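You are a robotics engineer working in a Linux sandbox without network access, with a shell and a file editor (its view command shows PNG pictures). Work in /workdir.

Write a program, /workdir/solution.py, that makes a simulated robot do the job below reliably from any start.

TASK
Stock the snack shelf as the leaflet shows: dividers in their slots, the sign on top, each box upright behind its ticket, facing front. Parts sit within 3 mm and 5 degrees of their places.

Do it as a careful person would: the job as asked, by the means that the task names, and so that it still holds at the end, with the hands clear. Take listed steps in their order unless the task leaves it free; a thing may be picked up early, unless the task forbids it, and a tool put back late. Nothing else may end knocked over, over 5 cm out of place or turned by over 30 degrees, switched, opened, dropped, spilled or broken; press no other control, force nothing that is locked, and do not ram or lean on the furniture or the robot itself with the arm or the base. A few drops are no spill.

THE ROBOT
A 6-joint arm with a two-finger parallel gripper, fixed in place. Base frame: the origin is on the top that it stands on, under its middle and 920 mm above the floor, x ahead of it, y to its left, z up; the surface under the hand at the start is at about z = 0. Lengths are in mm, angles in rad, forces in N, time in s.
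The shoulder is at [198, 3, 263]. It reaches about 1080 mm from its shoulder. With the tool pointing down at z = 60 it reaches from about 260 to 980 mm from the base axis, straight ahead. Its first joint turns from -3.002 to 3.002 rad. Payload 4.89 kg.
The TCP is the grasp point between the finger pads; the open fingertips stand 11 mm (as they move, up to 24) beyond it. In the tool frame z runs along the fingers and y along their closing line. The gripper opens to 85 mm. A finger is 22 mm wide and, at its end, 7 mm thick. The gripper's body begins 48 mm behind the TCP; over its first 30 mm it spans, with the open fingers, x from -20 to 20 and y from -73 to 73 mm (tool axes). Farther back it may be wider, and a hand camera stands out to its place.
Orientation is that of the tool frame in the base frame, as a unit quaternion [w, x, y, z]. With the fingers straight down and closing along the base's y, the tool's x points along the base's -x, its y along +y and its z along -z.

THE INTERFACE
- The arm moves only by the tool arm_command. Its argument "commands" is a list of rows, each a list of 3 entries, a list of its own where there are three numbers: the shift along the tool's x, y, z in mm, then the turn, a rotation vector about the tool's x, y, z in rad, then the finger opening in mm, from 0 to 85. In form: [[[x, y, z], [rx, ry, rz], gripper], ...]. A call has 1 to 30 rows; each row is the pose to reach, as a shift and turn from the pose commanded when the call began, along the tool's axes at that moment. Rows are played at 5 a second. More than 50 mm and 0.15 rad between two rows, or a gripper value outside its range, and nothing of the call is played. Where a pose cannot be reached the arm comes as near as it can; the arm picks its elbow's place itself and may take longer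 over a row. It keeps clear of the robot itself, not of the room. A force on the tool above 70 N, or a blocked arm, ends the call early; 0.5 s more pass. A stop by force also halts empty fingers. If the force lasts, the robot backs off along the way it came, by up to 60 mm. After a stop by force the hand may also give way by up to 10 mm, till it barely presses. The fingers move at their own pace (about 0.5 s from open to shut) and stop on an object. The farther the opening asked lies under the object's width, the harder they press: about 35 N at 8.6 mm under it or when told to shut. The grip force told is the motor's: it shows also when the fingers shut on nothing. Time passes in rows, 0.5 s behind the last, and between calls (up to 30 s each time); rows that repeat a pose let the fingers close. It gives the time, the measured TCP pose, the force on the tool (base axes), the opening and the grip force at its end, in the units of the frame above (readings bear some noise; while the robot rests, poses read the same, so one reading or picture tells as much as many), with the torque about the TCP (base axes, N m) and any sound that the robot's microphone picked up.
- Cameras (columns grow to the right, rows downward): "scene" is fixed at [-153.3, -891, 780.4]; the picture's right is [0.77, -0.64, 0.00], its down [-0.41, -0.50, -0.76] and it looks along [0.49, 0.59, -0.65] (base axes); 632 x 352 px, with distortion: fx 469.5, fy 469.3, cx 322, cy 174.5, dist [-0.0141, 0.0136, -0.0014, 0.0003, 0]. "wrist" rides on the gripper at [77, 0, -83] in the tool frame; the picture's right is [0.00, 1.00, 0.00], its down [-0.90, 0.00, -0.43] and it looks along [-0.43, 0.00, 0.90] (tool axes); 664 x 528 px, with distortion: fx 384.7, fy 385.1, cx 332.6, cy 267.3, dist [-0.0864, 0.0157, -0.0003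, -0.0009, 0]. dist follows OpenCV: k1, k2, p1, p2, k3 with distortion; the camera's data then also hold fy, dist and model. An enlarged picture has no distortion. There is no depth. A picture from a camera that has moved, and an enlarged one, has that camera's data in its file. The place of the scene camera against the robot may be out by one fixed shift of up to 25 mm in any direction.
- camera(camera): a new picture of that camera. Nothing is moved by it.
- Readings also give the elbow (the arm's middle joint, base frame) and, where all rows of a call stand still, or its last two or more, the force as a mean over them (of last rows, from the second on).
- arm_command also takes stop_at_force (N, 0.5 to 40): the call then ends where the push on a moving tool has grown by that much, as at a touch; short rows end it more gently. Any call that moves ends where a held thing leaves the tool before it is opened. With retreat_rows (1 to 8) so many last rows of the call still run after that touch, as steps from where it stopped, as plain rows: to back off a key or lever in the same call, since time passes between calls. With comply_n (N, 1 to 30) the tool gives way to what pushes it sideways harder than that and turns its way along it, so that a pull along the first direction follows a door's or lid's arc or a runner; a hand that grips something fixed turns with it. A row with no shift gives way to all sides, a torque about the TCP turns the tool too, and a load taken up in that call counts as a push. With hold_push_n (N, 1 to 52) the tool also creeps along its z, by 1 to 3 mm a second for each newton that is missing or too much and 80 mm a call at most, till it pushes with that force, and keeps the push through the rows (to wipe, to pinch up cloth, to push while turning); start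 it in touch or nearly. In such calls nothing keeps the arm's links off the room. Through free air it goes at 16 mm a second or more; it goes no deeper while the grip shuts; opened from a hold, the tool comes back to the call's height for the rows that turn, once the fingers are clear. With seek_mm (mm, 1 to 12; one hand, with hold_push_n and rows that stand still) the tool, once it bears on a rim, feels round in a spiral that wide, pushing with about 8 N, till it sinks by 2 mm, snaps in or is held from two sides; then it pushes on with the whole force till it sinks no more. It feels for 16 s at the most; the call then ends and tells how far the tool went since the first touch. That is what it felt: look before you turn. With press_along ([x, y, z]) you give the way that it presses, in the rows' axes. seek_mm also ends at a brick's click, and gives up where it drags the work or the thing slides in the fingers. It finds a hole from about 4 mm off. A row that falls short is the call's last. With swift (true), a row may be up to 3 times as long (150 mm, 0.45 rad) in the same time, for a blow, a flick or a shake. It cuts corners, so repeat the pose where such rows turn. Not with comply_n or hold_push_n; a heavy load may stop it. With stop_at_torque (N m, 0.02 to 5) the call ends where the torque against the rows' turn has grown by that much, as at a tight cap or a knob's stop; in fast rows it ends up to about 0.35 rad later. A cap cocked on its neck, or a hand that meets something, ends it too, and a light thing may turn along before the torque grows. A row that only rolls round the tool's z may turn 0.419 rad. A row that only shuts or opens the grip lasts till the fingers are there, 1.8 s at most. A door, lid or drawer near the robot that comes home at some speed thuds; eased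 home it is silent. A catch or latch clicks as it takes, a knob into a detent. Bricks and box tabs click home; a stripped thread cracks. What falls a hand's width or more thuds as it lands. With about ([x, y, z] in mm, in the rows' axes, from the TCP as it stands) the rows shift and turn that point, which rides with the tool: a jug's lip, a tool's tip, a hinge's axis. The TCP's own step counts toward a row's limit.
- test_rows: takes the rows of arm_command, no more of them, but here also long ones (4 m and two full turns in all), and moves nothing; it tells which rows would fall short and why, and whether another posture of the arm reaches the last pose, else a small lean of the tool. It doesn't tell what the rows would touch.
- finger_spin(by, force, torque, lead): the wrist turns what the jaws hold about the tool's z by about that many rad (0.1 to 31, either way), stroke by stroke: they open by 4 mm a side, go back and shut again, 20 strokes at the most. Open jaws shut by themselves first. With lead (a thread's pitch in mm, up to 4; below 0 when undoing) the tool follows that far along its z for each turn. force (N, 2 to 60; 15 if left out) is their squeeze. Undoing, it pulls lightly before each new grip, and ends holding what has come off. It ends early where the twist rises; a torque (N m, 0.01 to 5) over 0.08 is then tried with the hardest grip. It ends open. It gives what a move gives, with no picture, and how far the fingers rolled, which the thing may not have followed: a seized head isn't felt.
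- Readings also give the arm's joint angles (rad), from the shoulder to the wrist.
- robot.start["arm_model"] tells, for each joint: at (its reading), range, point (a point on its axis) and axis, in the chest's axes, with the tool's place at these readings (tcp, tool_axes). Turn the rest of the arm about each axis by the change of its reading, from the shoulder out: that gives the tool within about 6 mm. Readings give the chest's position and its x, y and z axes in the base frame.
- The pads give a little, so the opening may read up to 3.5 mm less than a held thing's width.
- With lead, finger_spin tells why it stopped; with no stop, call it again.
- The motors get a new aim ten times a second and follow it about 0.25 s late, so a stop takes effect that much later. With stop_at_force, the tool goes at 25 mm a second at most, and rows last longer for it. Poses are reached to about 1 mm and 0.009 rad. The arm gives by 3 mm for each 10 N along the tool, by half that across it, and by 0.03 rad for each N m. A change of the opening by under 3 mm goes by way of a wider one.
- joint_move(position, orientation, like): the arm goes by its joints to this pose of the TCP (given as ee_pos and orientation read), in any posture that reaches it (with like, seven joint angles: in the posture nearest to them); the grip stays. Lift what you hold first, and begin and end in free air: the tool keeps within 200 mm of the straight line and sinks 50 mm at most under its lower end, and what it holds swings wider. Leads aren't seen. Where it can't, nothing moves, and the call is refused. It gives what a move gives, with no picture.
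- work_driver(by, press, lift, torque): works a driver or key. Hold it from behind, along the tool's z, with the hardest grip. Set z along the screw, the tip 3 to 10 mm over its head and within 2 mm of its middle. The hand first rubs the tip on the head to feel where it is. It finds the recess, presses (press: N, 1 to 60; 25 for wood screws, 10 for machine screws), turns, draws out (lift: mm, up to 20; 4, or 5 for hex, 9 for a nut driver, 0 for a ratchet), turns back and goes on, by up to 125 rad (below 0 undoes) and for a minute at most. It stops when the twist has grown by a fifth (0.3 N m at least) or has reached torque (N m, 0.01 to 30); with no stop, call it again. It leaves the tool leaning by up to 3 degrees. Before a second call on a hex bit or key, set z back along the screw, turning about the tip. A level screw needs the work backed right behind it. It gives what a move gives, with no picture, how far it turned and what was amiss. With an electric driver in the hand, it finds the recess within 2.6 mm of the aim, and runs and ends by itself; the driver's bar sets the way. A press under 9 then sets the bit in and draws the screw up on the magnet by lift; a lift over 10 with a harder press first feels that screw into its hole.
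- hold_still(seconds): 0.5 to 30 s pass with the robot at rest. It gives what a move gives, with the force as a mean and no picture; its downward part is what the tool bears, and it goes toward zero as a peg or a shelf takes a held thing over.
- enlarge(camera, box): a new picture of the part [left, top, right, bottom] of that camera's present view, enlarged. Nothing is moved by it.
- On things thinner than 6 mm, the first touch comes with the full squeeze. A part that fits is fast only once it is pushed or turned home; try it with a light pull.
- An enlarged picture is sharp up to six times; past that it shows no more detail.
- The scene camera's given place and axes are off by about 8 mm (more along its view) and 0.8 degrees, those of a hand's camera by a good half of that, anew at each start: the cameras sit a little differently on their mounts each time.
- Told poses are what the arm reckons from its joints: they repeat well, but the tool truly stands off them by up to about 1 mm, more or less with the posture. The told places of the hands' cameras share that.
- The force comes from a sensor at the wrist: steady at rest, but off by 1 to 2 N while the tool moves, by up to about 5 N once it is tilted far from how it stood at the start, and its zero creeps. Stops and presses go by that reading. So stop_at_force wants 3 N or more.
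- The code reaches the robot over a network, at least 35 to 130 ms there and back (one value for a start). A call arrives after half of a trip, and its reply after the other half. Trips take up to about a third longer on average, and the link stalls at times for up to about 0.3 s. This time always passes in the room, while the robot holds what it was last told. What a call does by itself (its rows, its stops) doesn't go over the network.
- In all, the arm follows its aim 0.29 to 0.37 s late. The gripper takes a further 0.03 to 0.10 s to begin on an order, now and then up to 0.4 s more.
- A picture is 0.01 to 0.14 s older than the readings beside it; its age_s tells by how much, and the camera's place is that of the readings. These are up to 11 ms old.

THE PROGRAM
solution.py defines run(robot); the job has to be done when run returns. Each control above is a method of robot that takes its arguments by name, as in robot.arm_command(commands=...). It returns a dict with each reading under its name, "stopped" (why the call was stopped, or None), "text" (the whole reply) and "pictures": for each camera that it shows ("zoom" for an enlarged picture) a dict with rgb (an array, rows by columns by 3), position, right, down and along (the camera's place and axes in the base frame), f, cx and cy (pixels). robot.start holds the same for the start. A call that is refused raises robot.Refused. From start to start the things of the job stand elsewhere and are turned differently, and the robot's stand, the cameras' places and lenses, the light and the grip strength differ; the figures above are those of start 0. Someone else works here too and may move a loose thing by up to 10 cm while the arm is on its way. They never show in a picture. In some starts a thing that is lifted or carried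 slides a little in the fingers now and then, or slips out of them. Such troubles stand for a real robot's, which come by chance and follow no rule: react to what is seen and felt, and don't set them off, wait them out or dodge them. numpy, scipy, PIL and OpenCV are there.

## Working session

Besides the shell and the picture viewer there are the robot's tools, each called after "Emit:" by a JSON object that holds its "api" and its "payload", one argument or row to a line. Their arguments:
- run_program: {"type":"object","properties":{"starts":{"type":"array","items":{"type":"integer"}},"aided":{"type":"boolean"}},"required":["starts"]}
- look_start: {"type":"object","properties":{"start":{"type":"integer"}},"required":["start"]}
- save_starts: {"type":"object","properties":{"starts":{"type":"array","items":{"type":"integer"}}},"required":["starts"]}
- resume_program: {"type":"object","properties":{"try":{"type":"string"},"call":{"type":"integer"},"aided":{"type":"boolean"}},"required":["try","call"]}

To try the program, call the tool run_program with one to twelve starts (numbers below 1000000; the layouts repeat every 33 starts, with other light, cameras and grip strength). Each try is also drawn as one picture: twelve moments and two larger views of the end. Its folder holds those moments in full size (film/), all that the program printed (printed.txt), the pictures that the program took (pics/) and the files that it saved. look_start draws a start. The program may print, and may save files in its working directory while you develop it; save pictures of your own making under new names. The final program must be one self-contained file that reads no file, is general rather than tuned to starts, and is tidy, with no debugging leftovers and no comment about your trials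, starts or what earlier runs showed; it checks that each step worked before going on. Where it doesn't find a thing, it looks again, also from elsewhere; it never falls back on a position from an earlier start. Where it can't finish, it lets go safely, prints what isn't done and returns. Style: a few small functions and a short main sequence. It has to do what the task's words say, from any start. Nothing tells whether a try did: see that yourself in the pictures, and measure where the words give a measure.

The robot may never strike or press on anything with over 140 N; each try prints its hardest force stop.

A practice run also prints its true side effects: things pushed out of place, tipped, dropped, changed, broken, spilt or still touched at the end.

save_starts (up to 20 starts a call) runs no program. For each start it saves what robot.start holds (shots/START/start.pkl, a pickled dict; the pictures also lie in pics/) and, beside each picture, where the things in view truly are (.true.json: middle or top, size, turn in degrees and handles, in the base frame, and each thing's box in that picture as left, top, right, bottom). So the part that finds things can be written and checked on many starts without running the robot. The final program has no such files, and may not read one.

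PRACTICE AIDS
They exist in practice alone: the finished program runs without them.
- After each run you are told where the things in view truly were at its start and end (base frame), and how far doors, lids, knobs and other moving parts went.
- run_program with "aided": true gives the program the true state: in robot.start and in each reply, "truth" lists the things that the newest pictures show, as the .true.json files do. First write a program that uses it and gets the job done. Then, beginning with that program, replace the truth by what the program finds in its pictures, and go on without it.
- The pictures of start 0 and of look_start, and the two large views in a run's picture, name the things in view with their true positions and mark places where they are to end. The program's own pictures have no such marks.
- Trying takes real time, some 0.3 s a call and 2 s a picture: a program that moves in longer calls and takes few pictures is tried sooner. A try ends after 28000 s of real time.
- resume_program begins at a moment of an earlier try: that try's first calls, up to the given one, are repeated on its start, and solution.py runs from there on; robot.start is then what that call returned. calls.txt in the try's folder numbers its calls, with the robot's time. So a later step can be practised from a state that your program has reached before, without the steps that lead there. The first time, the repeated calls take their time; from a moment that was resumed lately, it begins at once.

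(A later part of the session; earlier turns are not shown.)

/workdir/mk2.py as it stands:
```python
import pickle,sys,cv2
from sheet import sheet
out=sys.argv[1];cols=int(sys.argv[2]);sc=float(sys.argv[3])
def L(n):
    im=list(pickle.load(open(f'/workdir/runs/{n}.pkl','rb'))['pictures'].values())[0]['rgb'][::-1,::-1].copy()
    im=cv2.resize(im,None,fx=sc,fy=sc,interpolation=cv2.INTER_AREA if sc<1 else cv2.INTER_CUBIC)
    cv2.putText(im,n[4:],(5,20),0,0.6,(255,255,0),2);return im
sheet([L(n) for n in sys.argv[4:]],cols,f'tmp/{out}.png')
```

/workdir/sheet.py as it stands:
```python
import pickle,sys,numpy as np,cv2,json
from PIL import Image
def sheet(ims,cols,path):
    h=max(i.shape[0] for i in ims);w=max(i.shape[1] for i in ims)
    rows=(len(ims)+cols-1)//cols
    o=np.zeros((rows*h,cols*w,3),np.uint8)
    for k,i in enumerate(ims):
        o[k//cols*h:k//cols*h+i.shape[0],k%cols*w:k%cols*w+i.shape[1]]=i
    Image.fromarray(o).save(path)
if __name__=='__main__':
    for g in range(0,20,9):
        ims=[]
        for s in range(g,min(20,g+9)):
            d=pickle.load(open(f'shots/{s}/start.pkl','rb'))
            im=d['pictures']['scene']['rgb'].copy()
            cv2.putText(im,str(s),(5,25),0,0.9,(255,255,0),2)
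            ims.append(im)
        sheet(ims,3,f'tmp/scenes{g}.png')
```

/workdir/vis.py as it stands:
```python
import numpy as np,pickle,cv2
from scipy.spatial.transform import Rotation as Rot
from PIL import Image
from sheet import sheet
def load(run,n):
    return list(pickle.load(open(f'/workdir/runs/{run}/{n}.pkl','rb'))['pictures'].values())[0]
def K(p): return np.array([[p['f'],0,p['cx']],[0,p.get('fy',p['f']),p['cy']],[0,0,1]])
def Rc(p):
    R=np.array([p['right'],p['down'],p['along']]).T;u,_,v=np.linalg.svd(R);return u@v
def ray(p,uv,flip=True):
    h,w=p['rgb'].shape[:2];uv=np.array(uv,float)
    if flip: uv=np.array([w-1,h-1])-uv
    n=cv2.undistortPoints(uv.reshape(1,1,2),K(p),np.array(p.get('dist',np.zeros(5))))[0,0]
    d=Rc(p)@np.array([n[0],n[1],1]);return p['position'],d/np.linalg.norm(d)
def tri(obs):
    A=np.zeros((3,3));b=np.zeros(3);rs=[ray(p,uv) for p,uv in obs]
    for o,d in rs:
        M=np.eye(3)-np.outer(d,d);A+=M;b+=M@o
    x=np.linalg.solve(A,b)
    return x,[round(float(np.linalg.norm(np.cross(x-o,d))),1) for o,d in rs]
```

View /workdir/tmp/a.png

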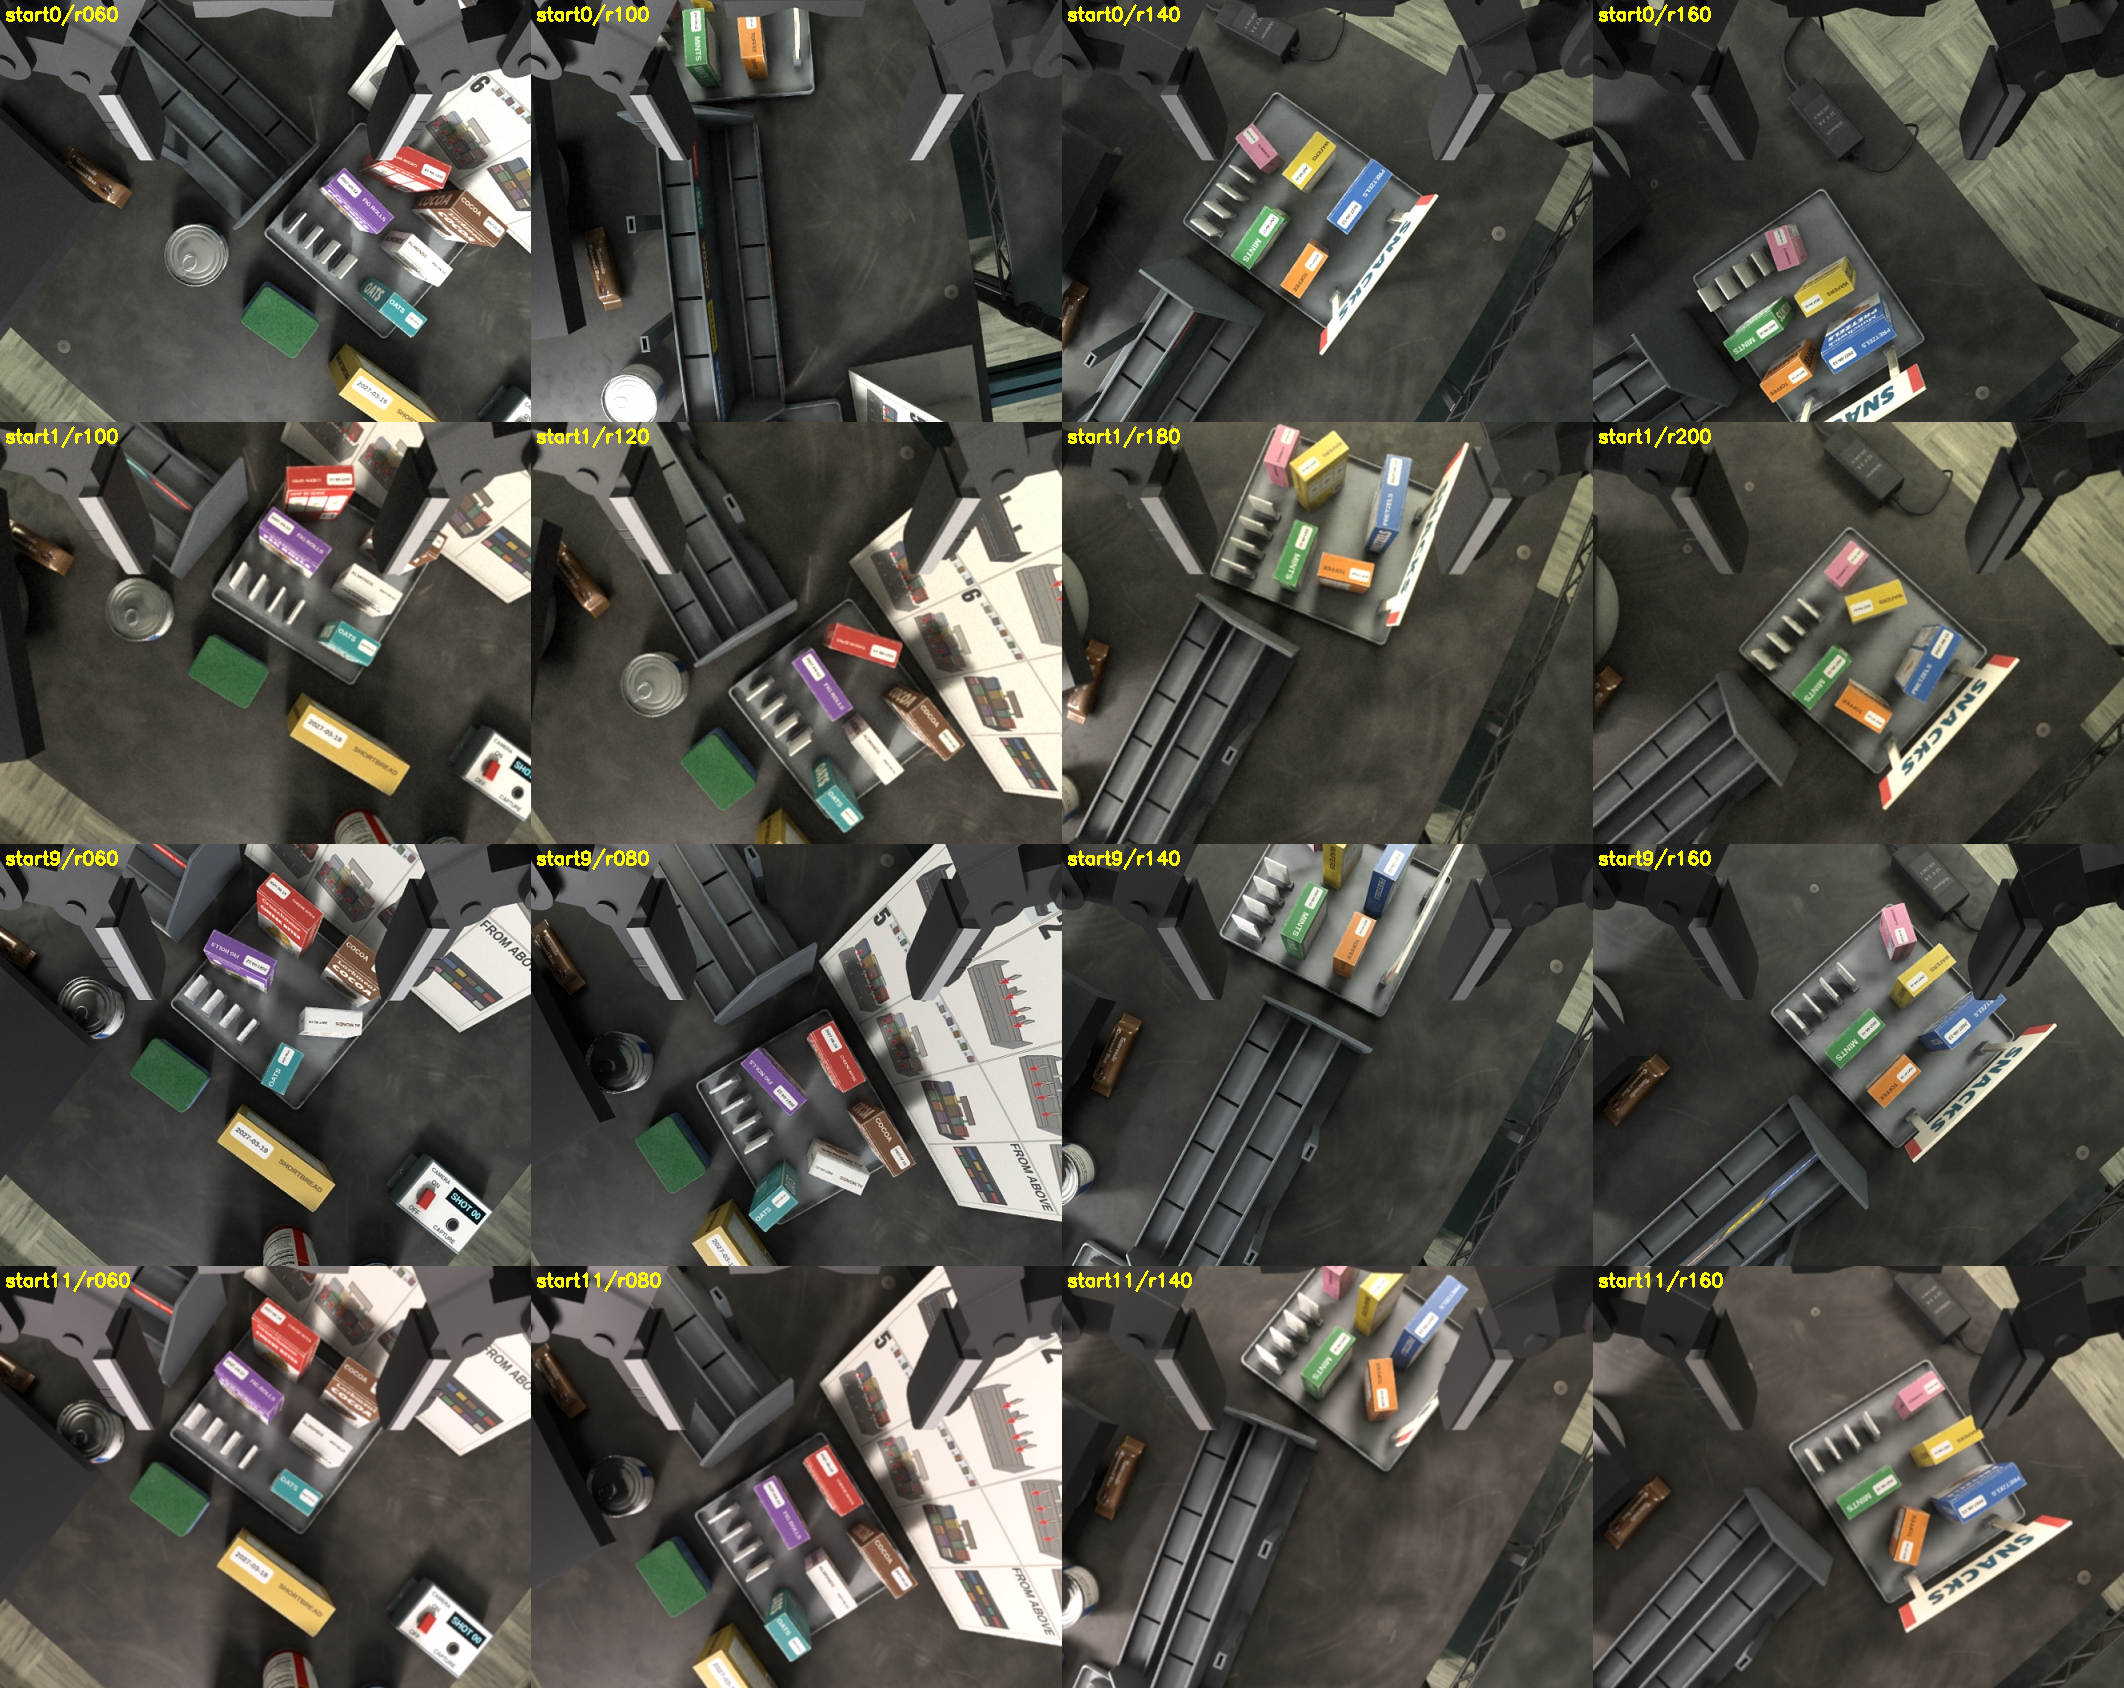

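View /workdir/tmp/b.png

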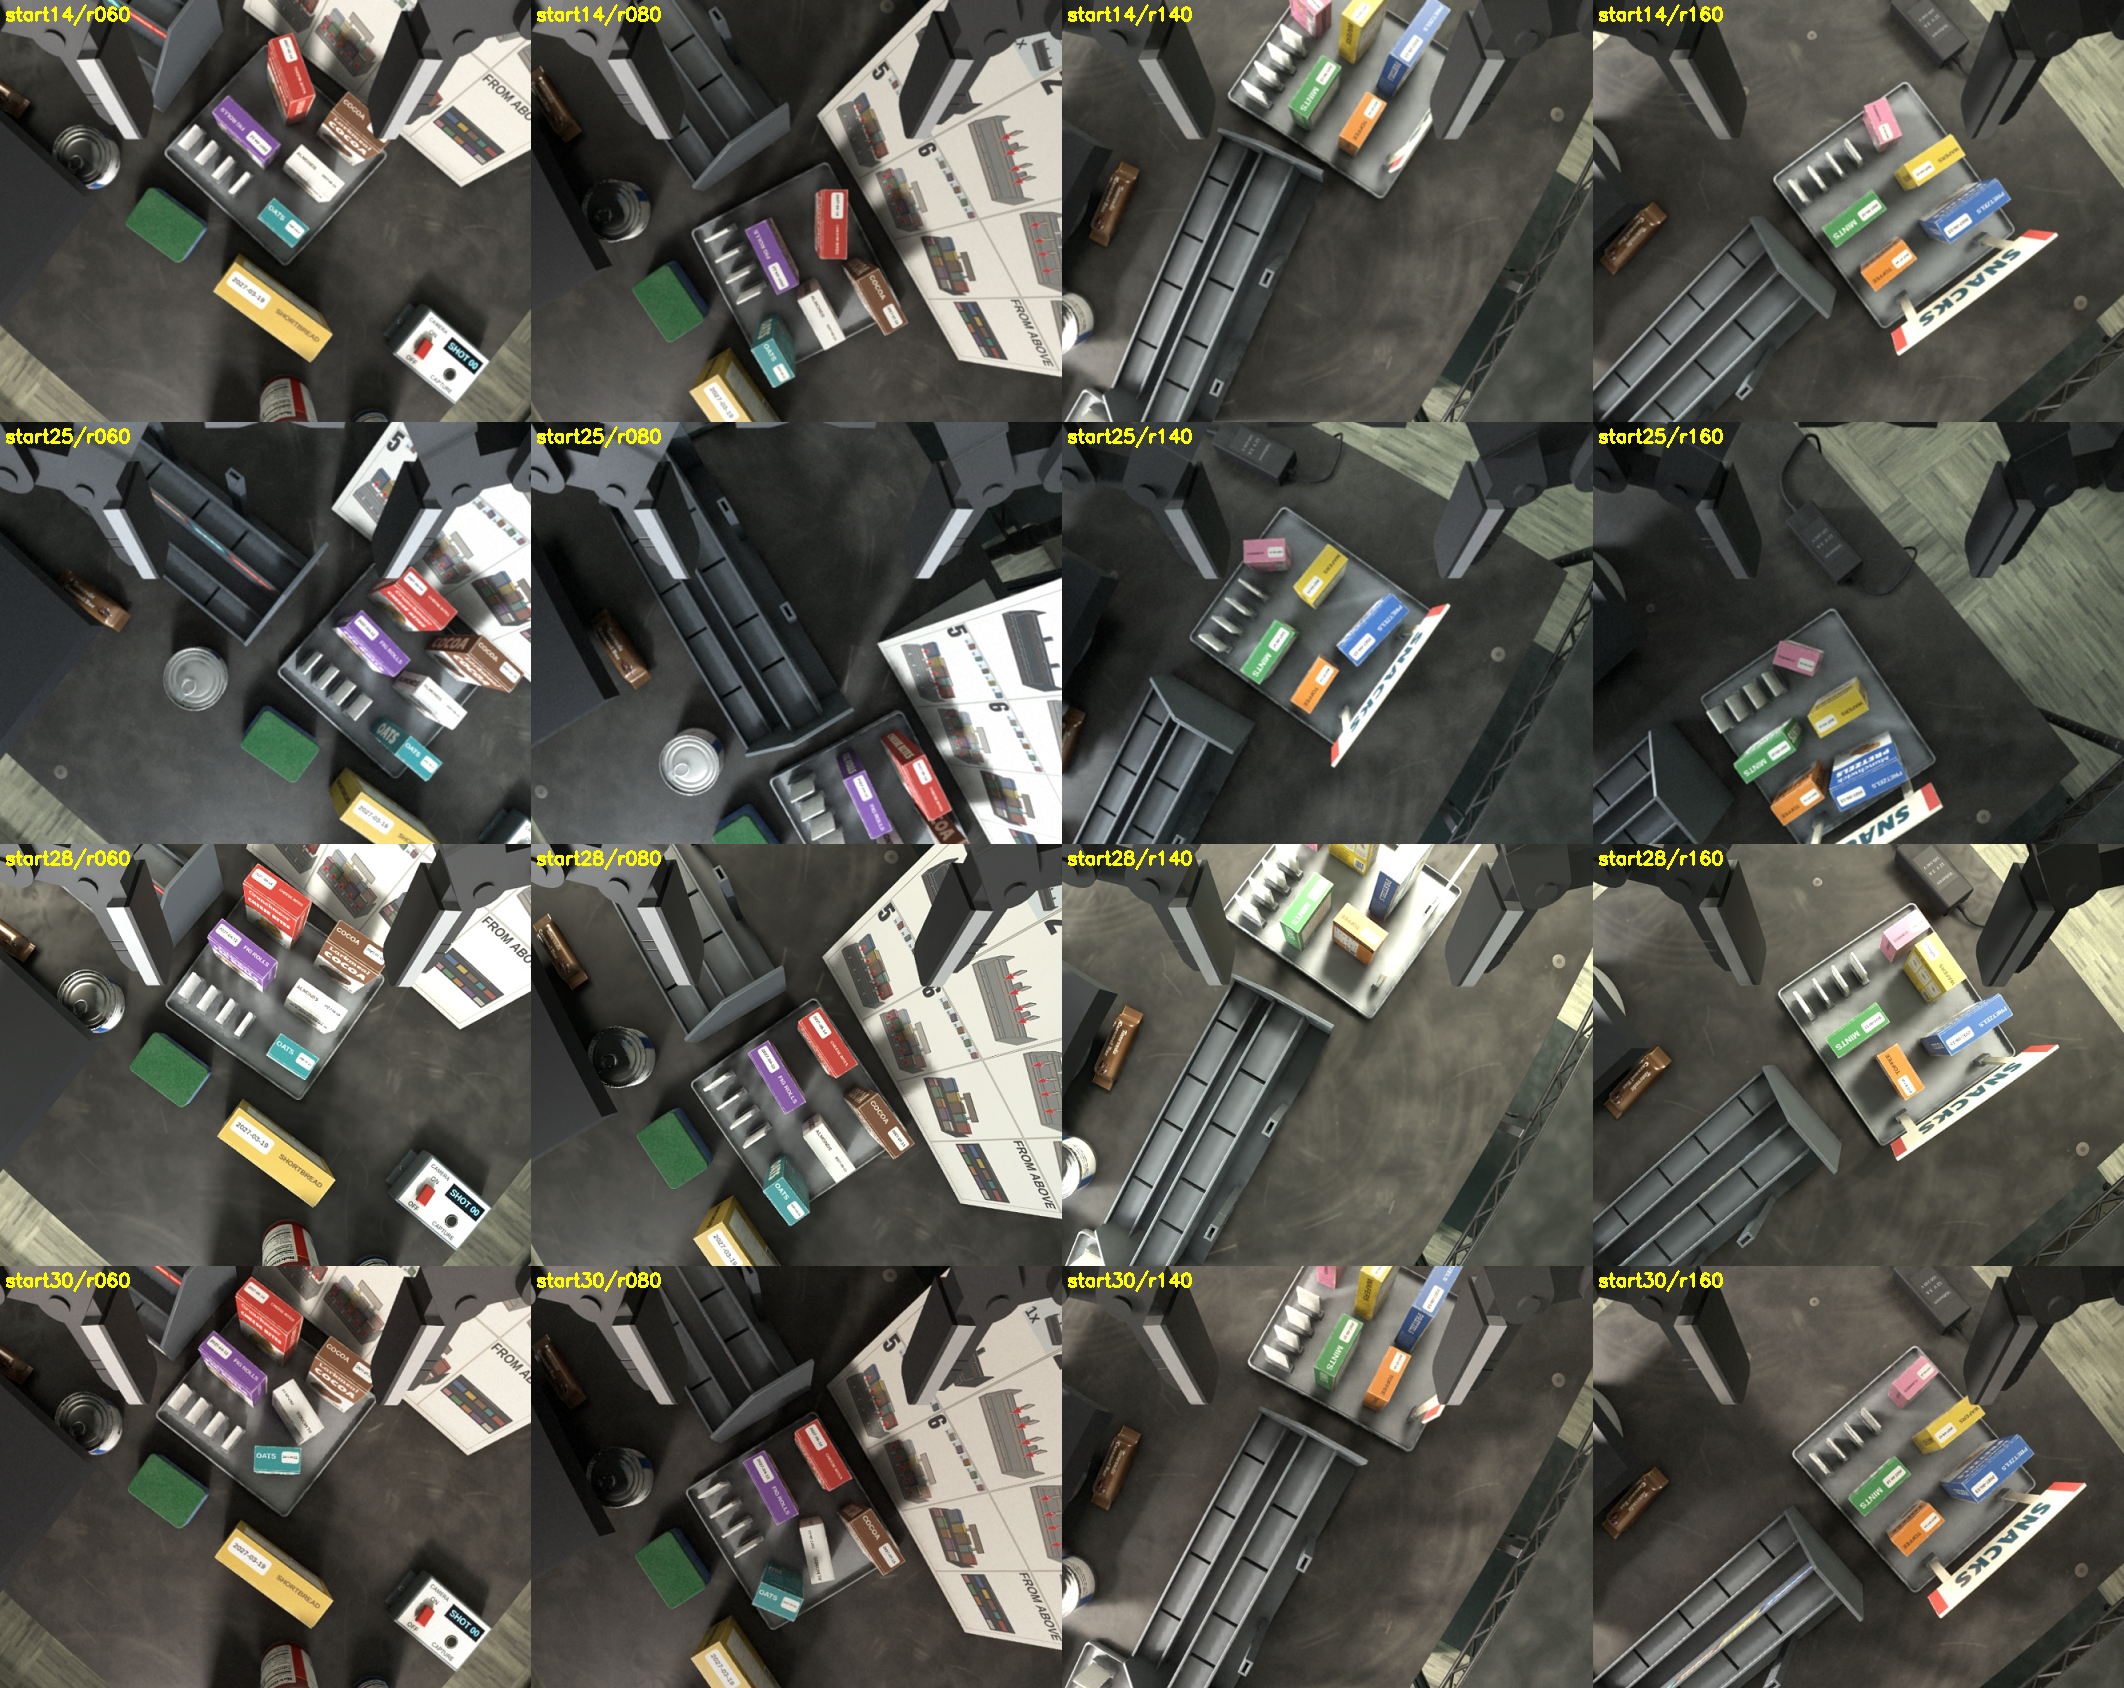

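```bash
cd /workdir && ls runs/008_start4 runs/005_start4 | tr '\n' ' ' && python3 mk2.py a 4 0.8 008_start4/d1_pre 008_start4/d1_grip 008_start4/d1_hov 008_start4/d1_in 008_start4/b1_pre 008_start4/b1_grip 008_start4/b1_hov 008_start4/b1_rel 008_start4/b2_pre 008_start4/b2_hov 008_start4/b2_done 008_start4/d2_hov
```

```text
runs/005_start4: calls.txt d0.pkl d1.pkl d2.pkl d3.pkl film film.png g0.pkl g1.pkl g2.pkl l0.pkl l1.pkl l2.pkl l3.pkl l4.pkl pics printed.txt s0.pkl s1.pkl s2.pkl s3.pkl s4.pkl s5.pkl s6.pkl solution.py  runs/008_start4: b1_at.pkl b1_done.pkl b1_grip.pkl b1_hov.pkl b1_hovz.pkl b1_in.pkl b1_pre.pkl b1_rel.pkl b1_up.pkl b2_at.pkl b2_done.pkl b2_grip.pkl b2_hov.pkl b2_hovz.pkl b2_in.pkl b2_pre.pkl b2_rel.pkl b2_up.pkl calls.txt d1_at.pkl d1_done.pkl d1_grip.pkl d1_hov.pkl d1_hovz.pkl d1_in.pkl d1_pre.pkl d1_rel.pkl d1_up.pkl d2_at.pkl d2_done.pkl d2_grip.pkl d2_hov.pkl d2_hovz.pkl d2_in.pkl d2_pre.pkl d2_rel.pkl d2_up.pkl film film.png pics printed.txt sg.pkl solution.py 
```

View /workdir/tmp/a.png

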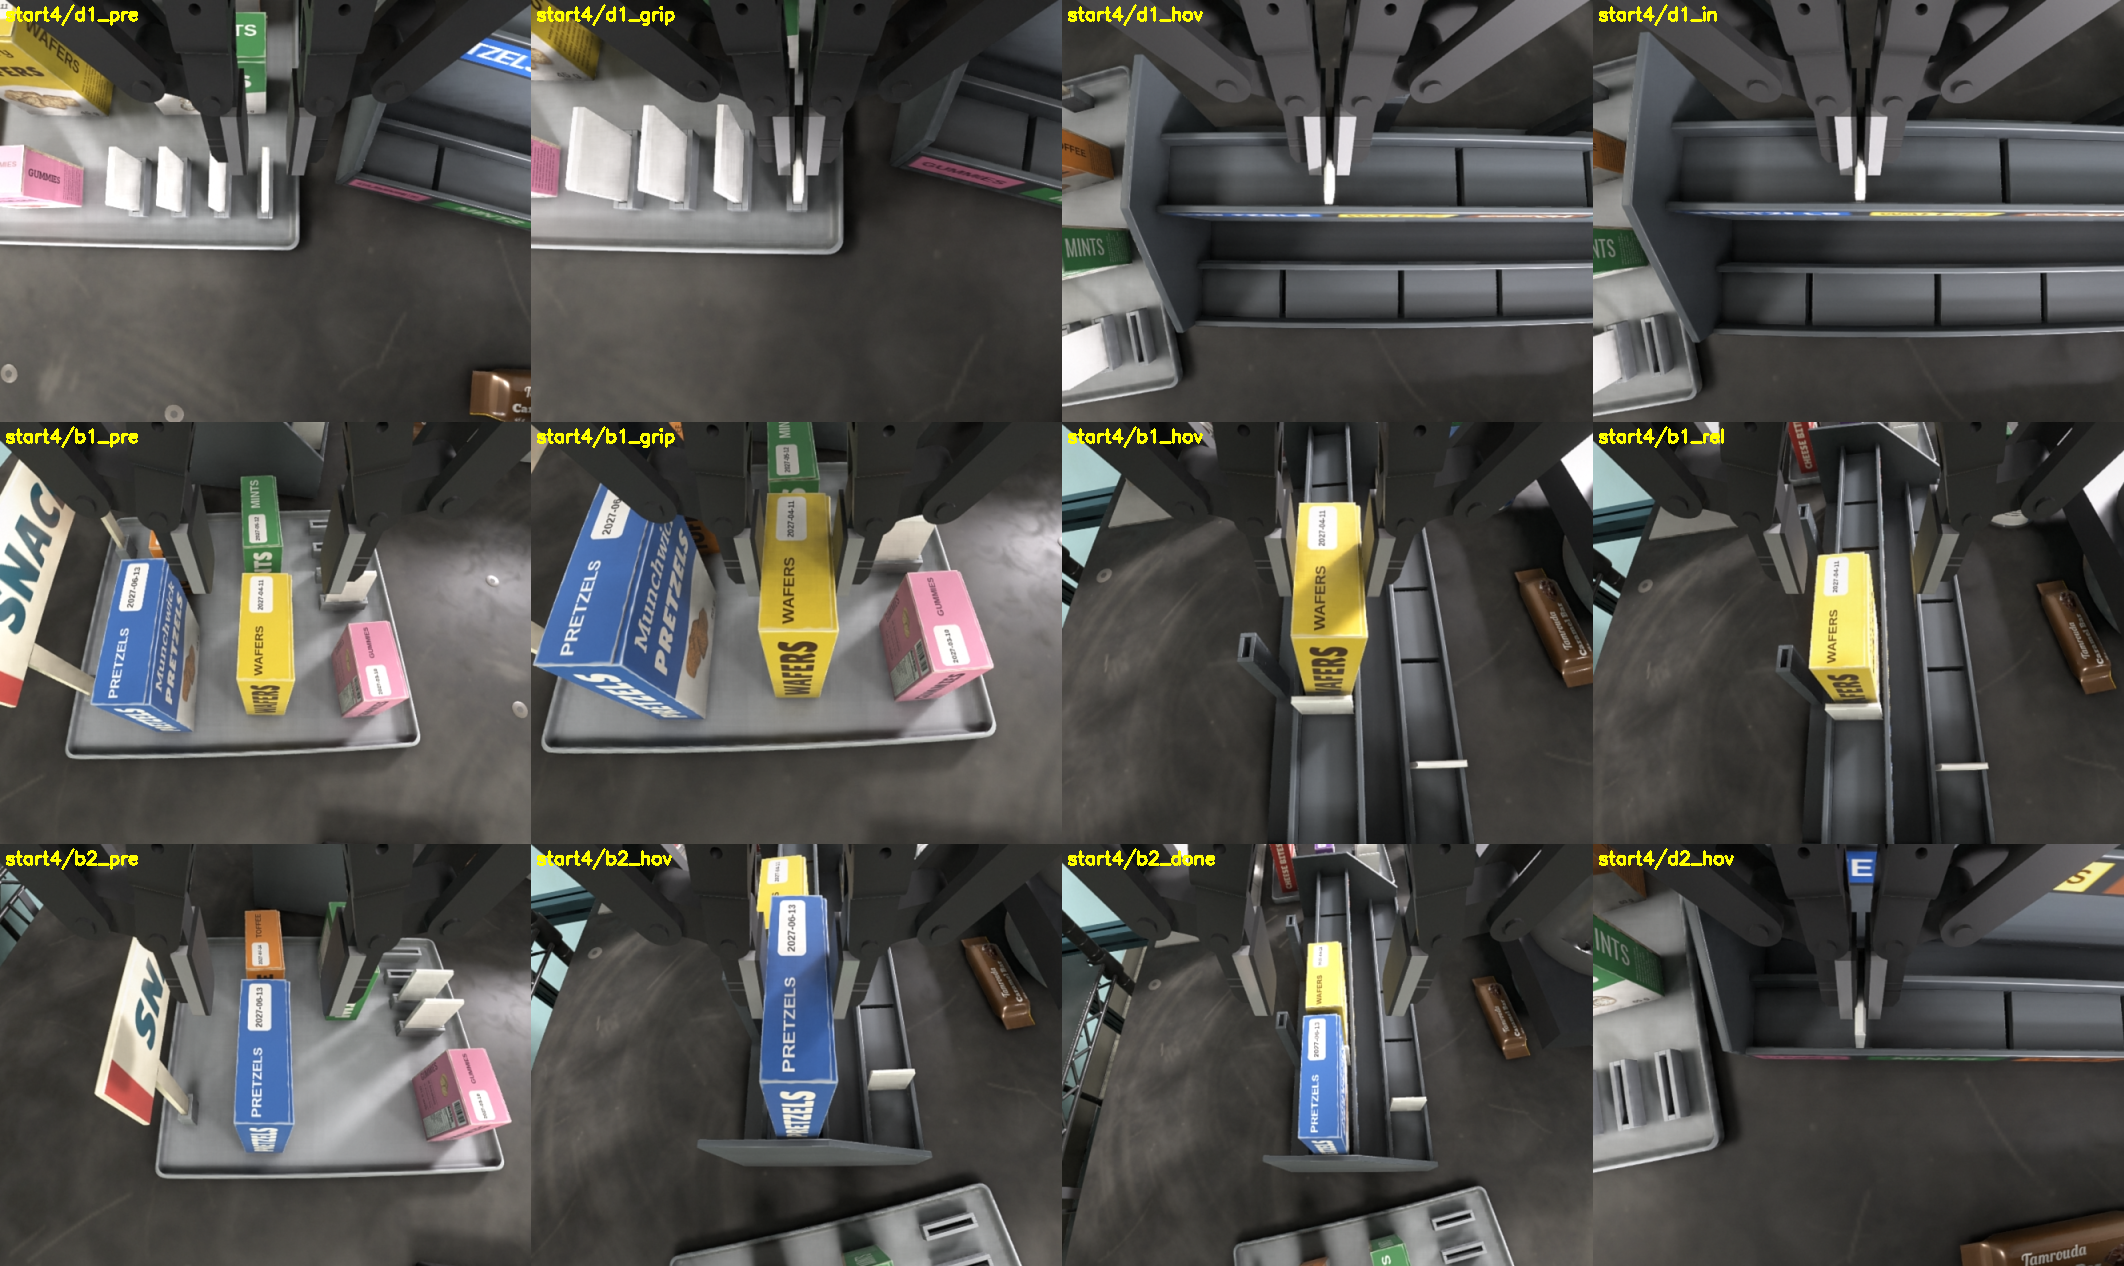

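```bash
cd /workdir && python3 mk2.py a 4 0.8 008_start4/d1_hovz 008_start4/d2_hovz 008_start4/sg 005_start4/d0 005_start4/d1 005_start4/d2 005_start4/g0 005_start4/g1 005_start4/g2 005_start4/l3 005_start4/l4 005_start4/l2; python3 - <<'E'
import pickle,json
d=pickle.load(open('/workdir/runs/008_start4/b1_done.pkl','rb'))
for t in d['truth'][:16]: print(t)
print({k:v for k,v in d['pictures']['wrist'].items() if k!='rgb'})
print(d['state']['text'][:600]); print(d['state'].keys())
E
```

```text
{'name': 'stepped snack shelf', 'centre': [342.0, 27.0, 56.0], 'size': [406.0, 153.0, 112.0], 'yaw': -93.0, 'tilt': 0, 'foot_top_z': [0.0, 112.0]}
{'name': 'gummy box', 'centre': [234.0, 445.0, 34.0], 'size': [54.0, 30.0, 60.0], 'yaw': -78.0, 'tilt': 0, 'foot_top_z': [4.0, 64.0]}
{'name': 'shelf divider', 'centre': [247.0, 372.0, 30.0], 'size': [4.0, 34.0, 52.0], 'yaw': -80.0, 'tilt': 0, 'foot_top_z': [4.0, 56.0]}
{'name': 'mint box', 'centre': [326.0, 334.0, 39.0], 'size': [78.0, 30.0, 70.0], 'yaw': -79.0, 'tilt': 0, 'foot_top_z': [4.0, 74.0]}
{'name': 'shelf divider', 'centre': [252.0, 342.0, 30.0], 'size': [4.0, 34.0, 52.0], 'yaw': -80.0, 'tilt': 0, 'foot_top_z': [4.0, 56.0]}
{'name': 'toffee box', 'centre': [397.0, 346.0, 37.0], 'size': [66.0, 30.0, 66.0], 'yaw': -78.0, 'tilt': 0, 'foot_top_z': [4.0, 70.0]}
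{'name': 'shelf divider', 'centre': [290.0, -345.0, 30.0], 'size': [4.0, 34.0, 52.0], 'yaw': -89.0, 'tilt': 0, 'foot_top_z': [4.0, 56.0]}
{'name': 'fig roll box', 'centre': [361.0, -293.0, 41.0], 'size': [88.0, 30.0, 74.0], 'yaw': -92.0, 'tilt': 0, 'foot_top_z': [4.0, 78.0]}
{'name': 'shelf divider', 'centre': [290.0, -315.0, 30.0], 'size': [4.0, 34.0, 52.0], 'yaw': -89.0, 'tilt': 0, 'foot_top_z': [4.0, 56.0]}
{'name': 'almond box', 'centre': [364.0, -407.0, 38.0], 'size': [72.0, 30.0, 68.0], 'yaw': -88.0, 'tilt': 0, 'foot_top_z': [4.0, 72.0]}
{'name': 'pretzel box', 'centre': [378.0, 458.0, 54.0], 'size': [88.0, 30.0, 100.0], 'yaw': -81.0, 'tilt': 0, 'foot_top_z': [4.0, 104.0]}
{'name': 'shelf divider', 'centre': [295.0, 167.0, 34.0], 'size': [4.0, 34.0, 52.0], 'yaw': -93.0, 'tilt': 0, 'foot_top_z': [8.0, 60.0]}
{'name': 'wafer box', 'centre': [365.0, 93.0, 126.0], 'size': [66.0, 30.0, 96.0], 'yaw': -93.0, 'tilt': 0, 'foot_top_z': [78.0, 174.0]}
{'name': 'shelf divider', 'centre': [368.0, 130.0, 90.0], 'size': [4.0, 34.0, 52.0], 'yaw': -93.0, 'tilt': 0, 'foot_top_z': [64.0, 116.0]}
{'name': 'cocoa box', 'centre': [436.0, -405.0, 56.0], 'size': [72.0, 30.0, 104.0], 'yaw': -87.0, 'tilt': 0, 'foot_top_z': [4.0, 108.0]}
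{'name': 'shelf divider', 'centre': [289.0, -285.0, 30.0], 'size': [4.0, 34.0, 52.0], 'yaw': -89.0, 'tilt': 0, 'foot_top_z': [4.0, 56.0]}
{'position': array([346.6, 171.4, 362.7]), 'right': array([ 0.993 , -0.0485,  0.1074]), 'down': array([-0.0906, -0.8971,  0.4323]), 'along': array([ 0.0753, -0.439 , -0.8953]), 'f': 384.7, 'cx': 332.6, 'cy': 267.3, 'fy': 385.1, 'dist': array([-0.0864,  0.0157, -0.0003, -0.0009,  0.    ]), 'model': 'radial', 'age_s': 0.027}
clock: 66.5
ee_pos: [351.4, 93.7, 280.5]
orientation: [0.04, 0.724, 0.688, 0.035]
contact_force: [0.9, -0.8, 0.0]
ft_torque: [0.12, 0.14, 0.01]
width: 46.1
grasp_force: 0.1
joint angles: [-0.147, -0.562, 0.0, 2.423, 1.969, 1.566, 1.473]
elbow: [-163.0, 40.1, 623.0]
joints allow a turn about the tool's z of: [1.571, -4.538]
chest position: [-0.3, -0.0, 263.2]
chest axes: [[1.0, 0.0, 0.0], [0.0, 1.0, 0.0], [0.0, 0.0, 1.0]]
dict_keys(['stopped', 'text', 'clock', 'ee_pos', 'orientation', 'contact_force', 'ft_torque', 'width', 'grasp_force', 'joint angles', 'elbow', "joints allow a turn about the tool's z of", 'chest position', 'chest axes', 'truth'])
```

View /workdir/tmp/a.png

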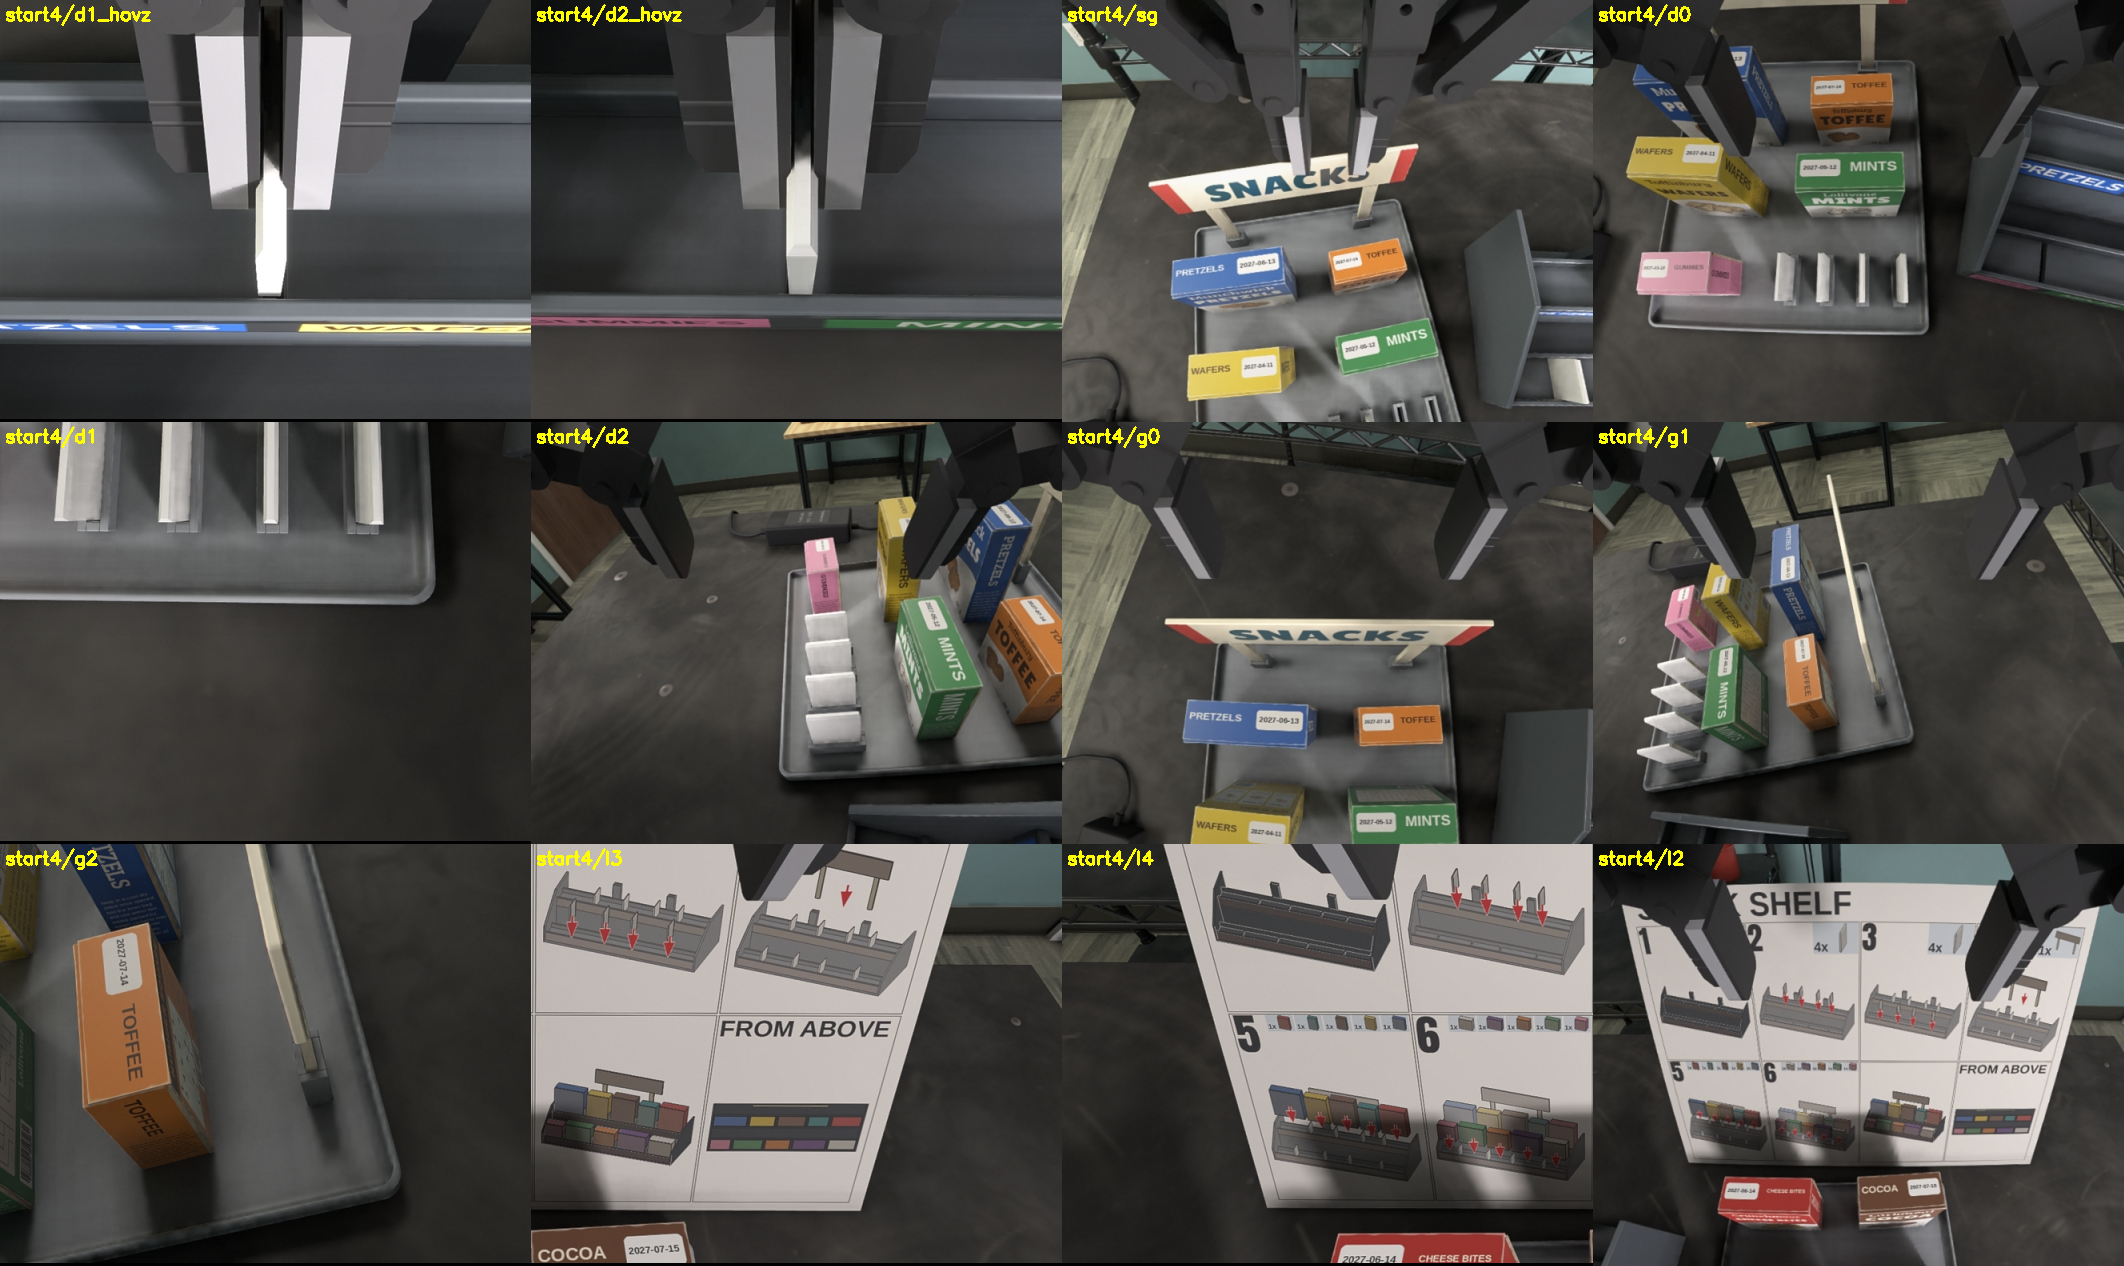

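```bash
cd /workdir && python3 - <<'E'
from vis import *
p=load('005_start4','l3');im=p['rgb'][::-1,::-1].copy()
c=cv2.resize(im[310:400,210:435],None,fx=6,fy=6,interpolation=cv2.INTER_CUBIC)
s=np.array(Image.open('start0/pics/000_scene.png').convert('RGB'))
print(s.shape)
sheet([c,cv2.resize(s,None,fx=1350/s.shape[1],fy=1350/s.shape[1],interpolation=cv2.INTER_CUBIC)],1,'tmp/a.png')
E
ls start0 start0/pics pics; cat start0/pics/000_scene.json | head -c 1500
```

```text
(352, 632, 3)
pics:

start0:
pics

start0/pics:
000_scene.json
000_scene.png
000_wrist.json
000_wrist.png
{"position": [-153.3, -891.0, 780.4], "right": [0.7711, -0.6367, 0.0], "down": [-0.4118, -0.4986, -0.7628], "along": [0.4857, 0.5882, -0.6467], "f": 469.5, "cx": 322.0, "cy": 174.5, "fy": 469.3, "dist": [-0.0141, 0.0136, -0.0014, 0.0003, 0], "model": "radial", "age_s": 0.081}
```

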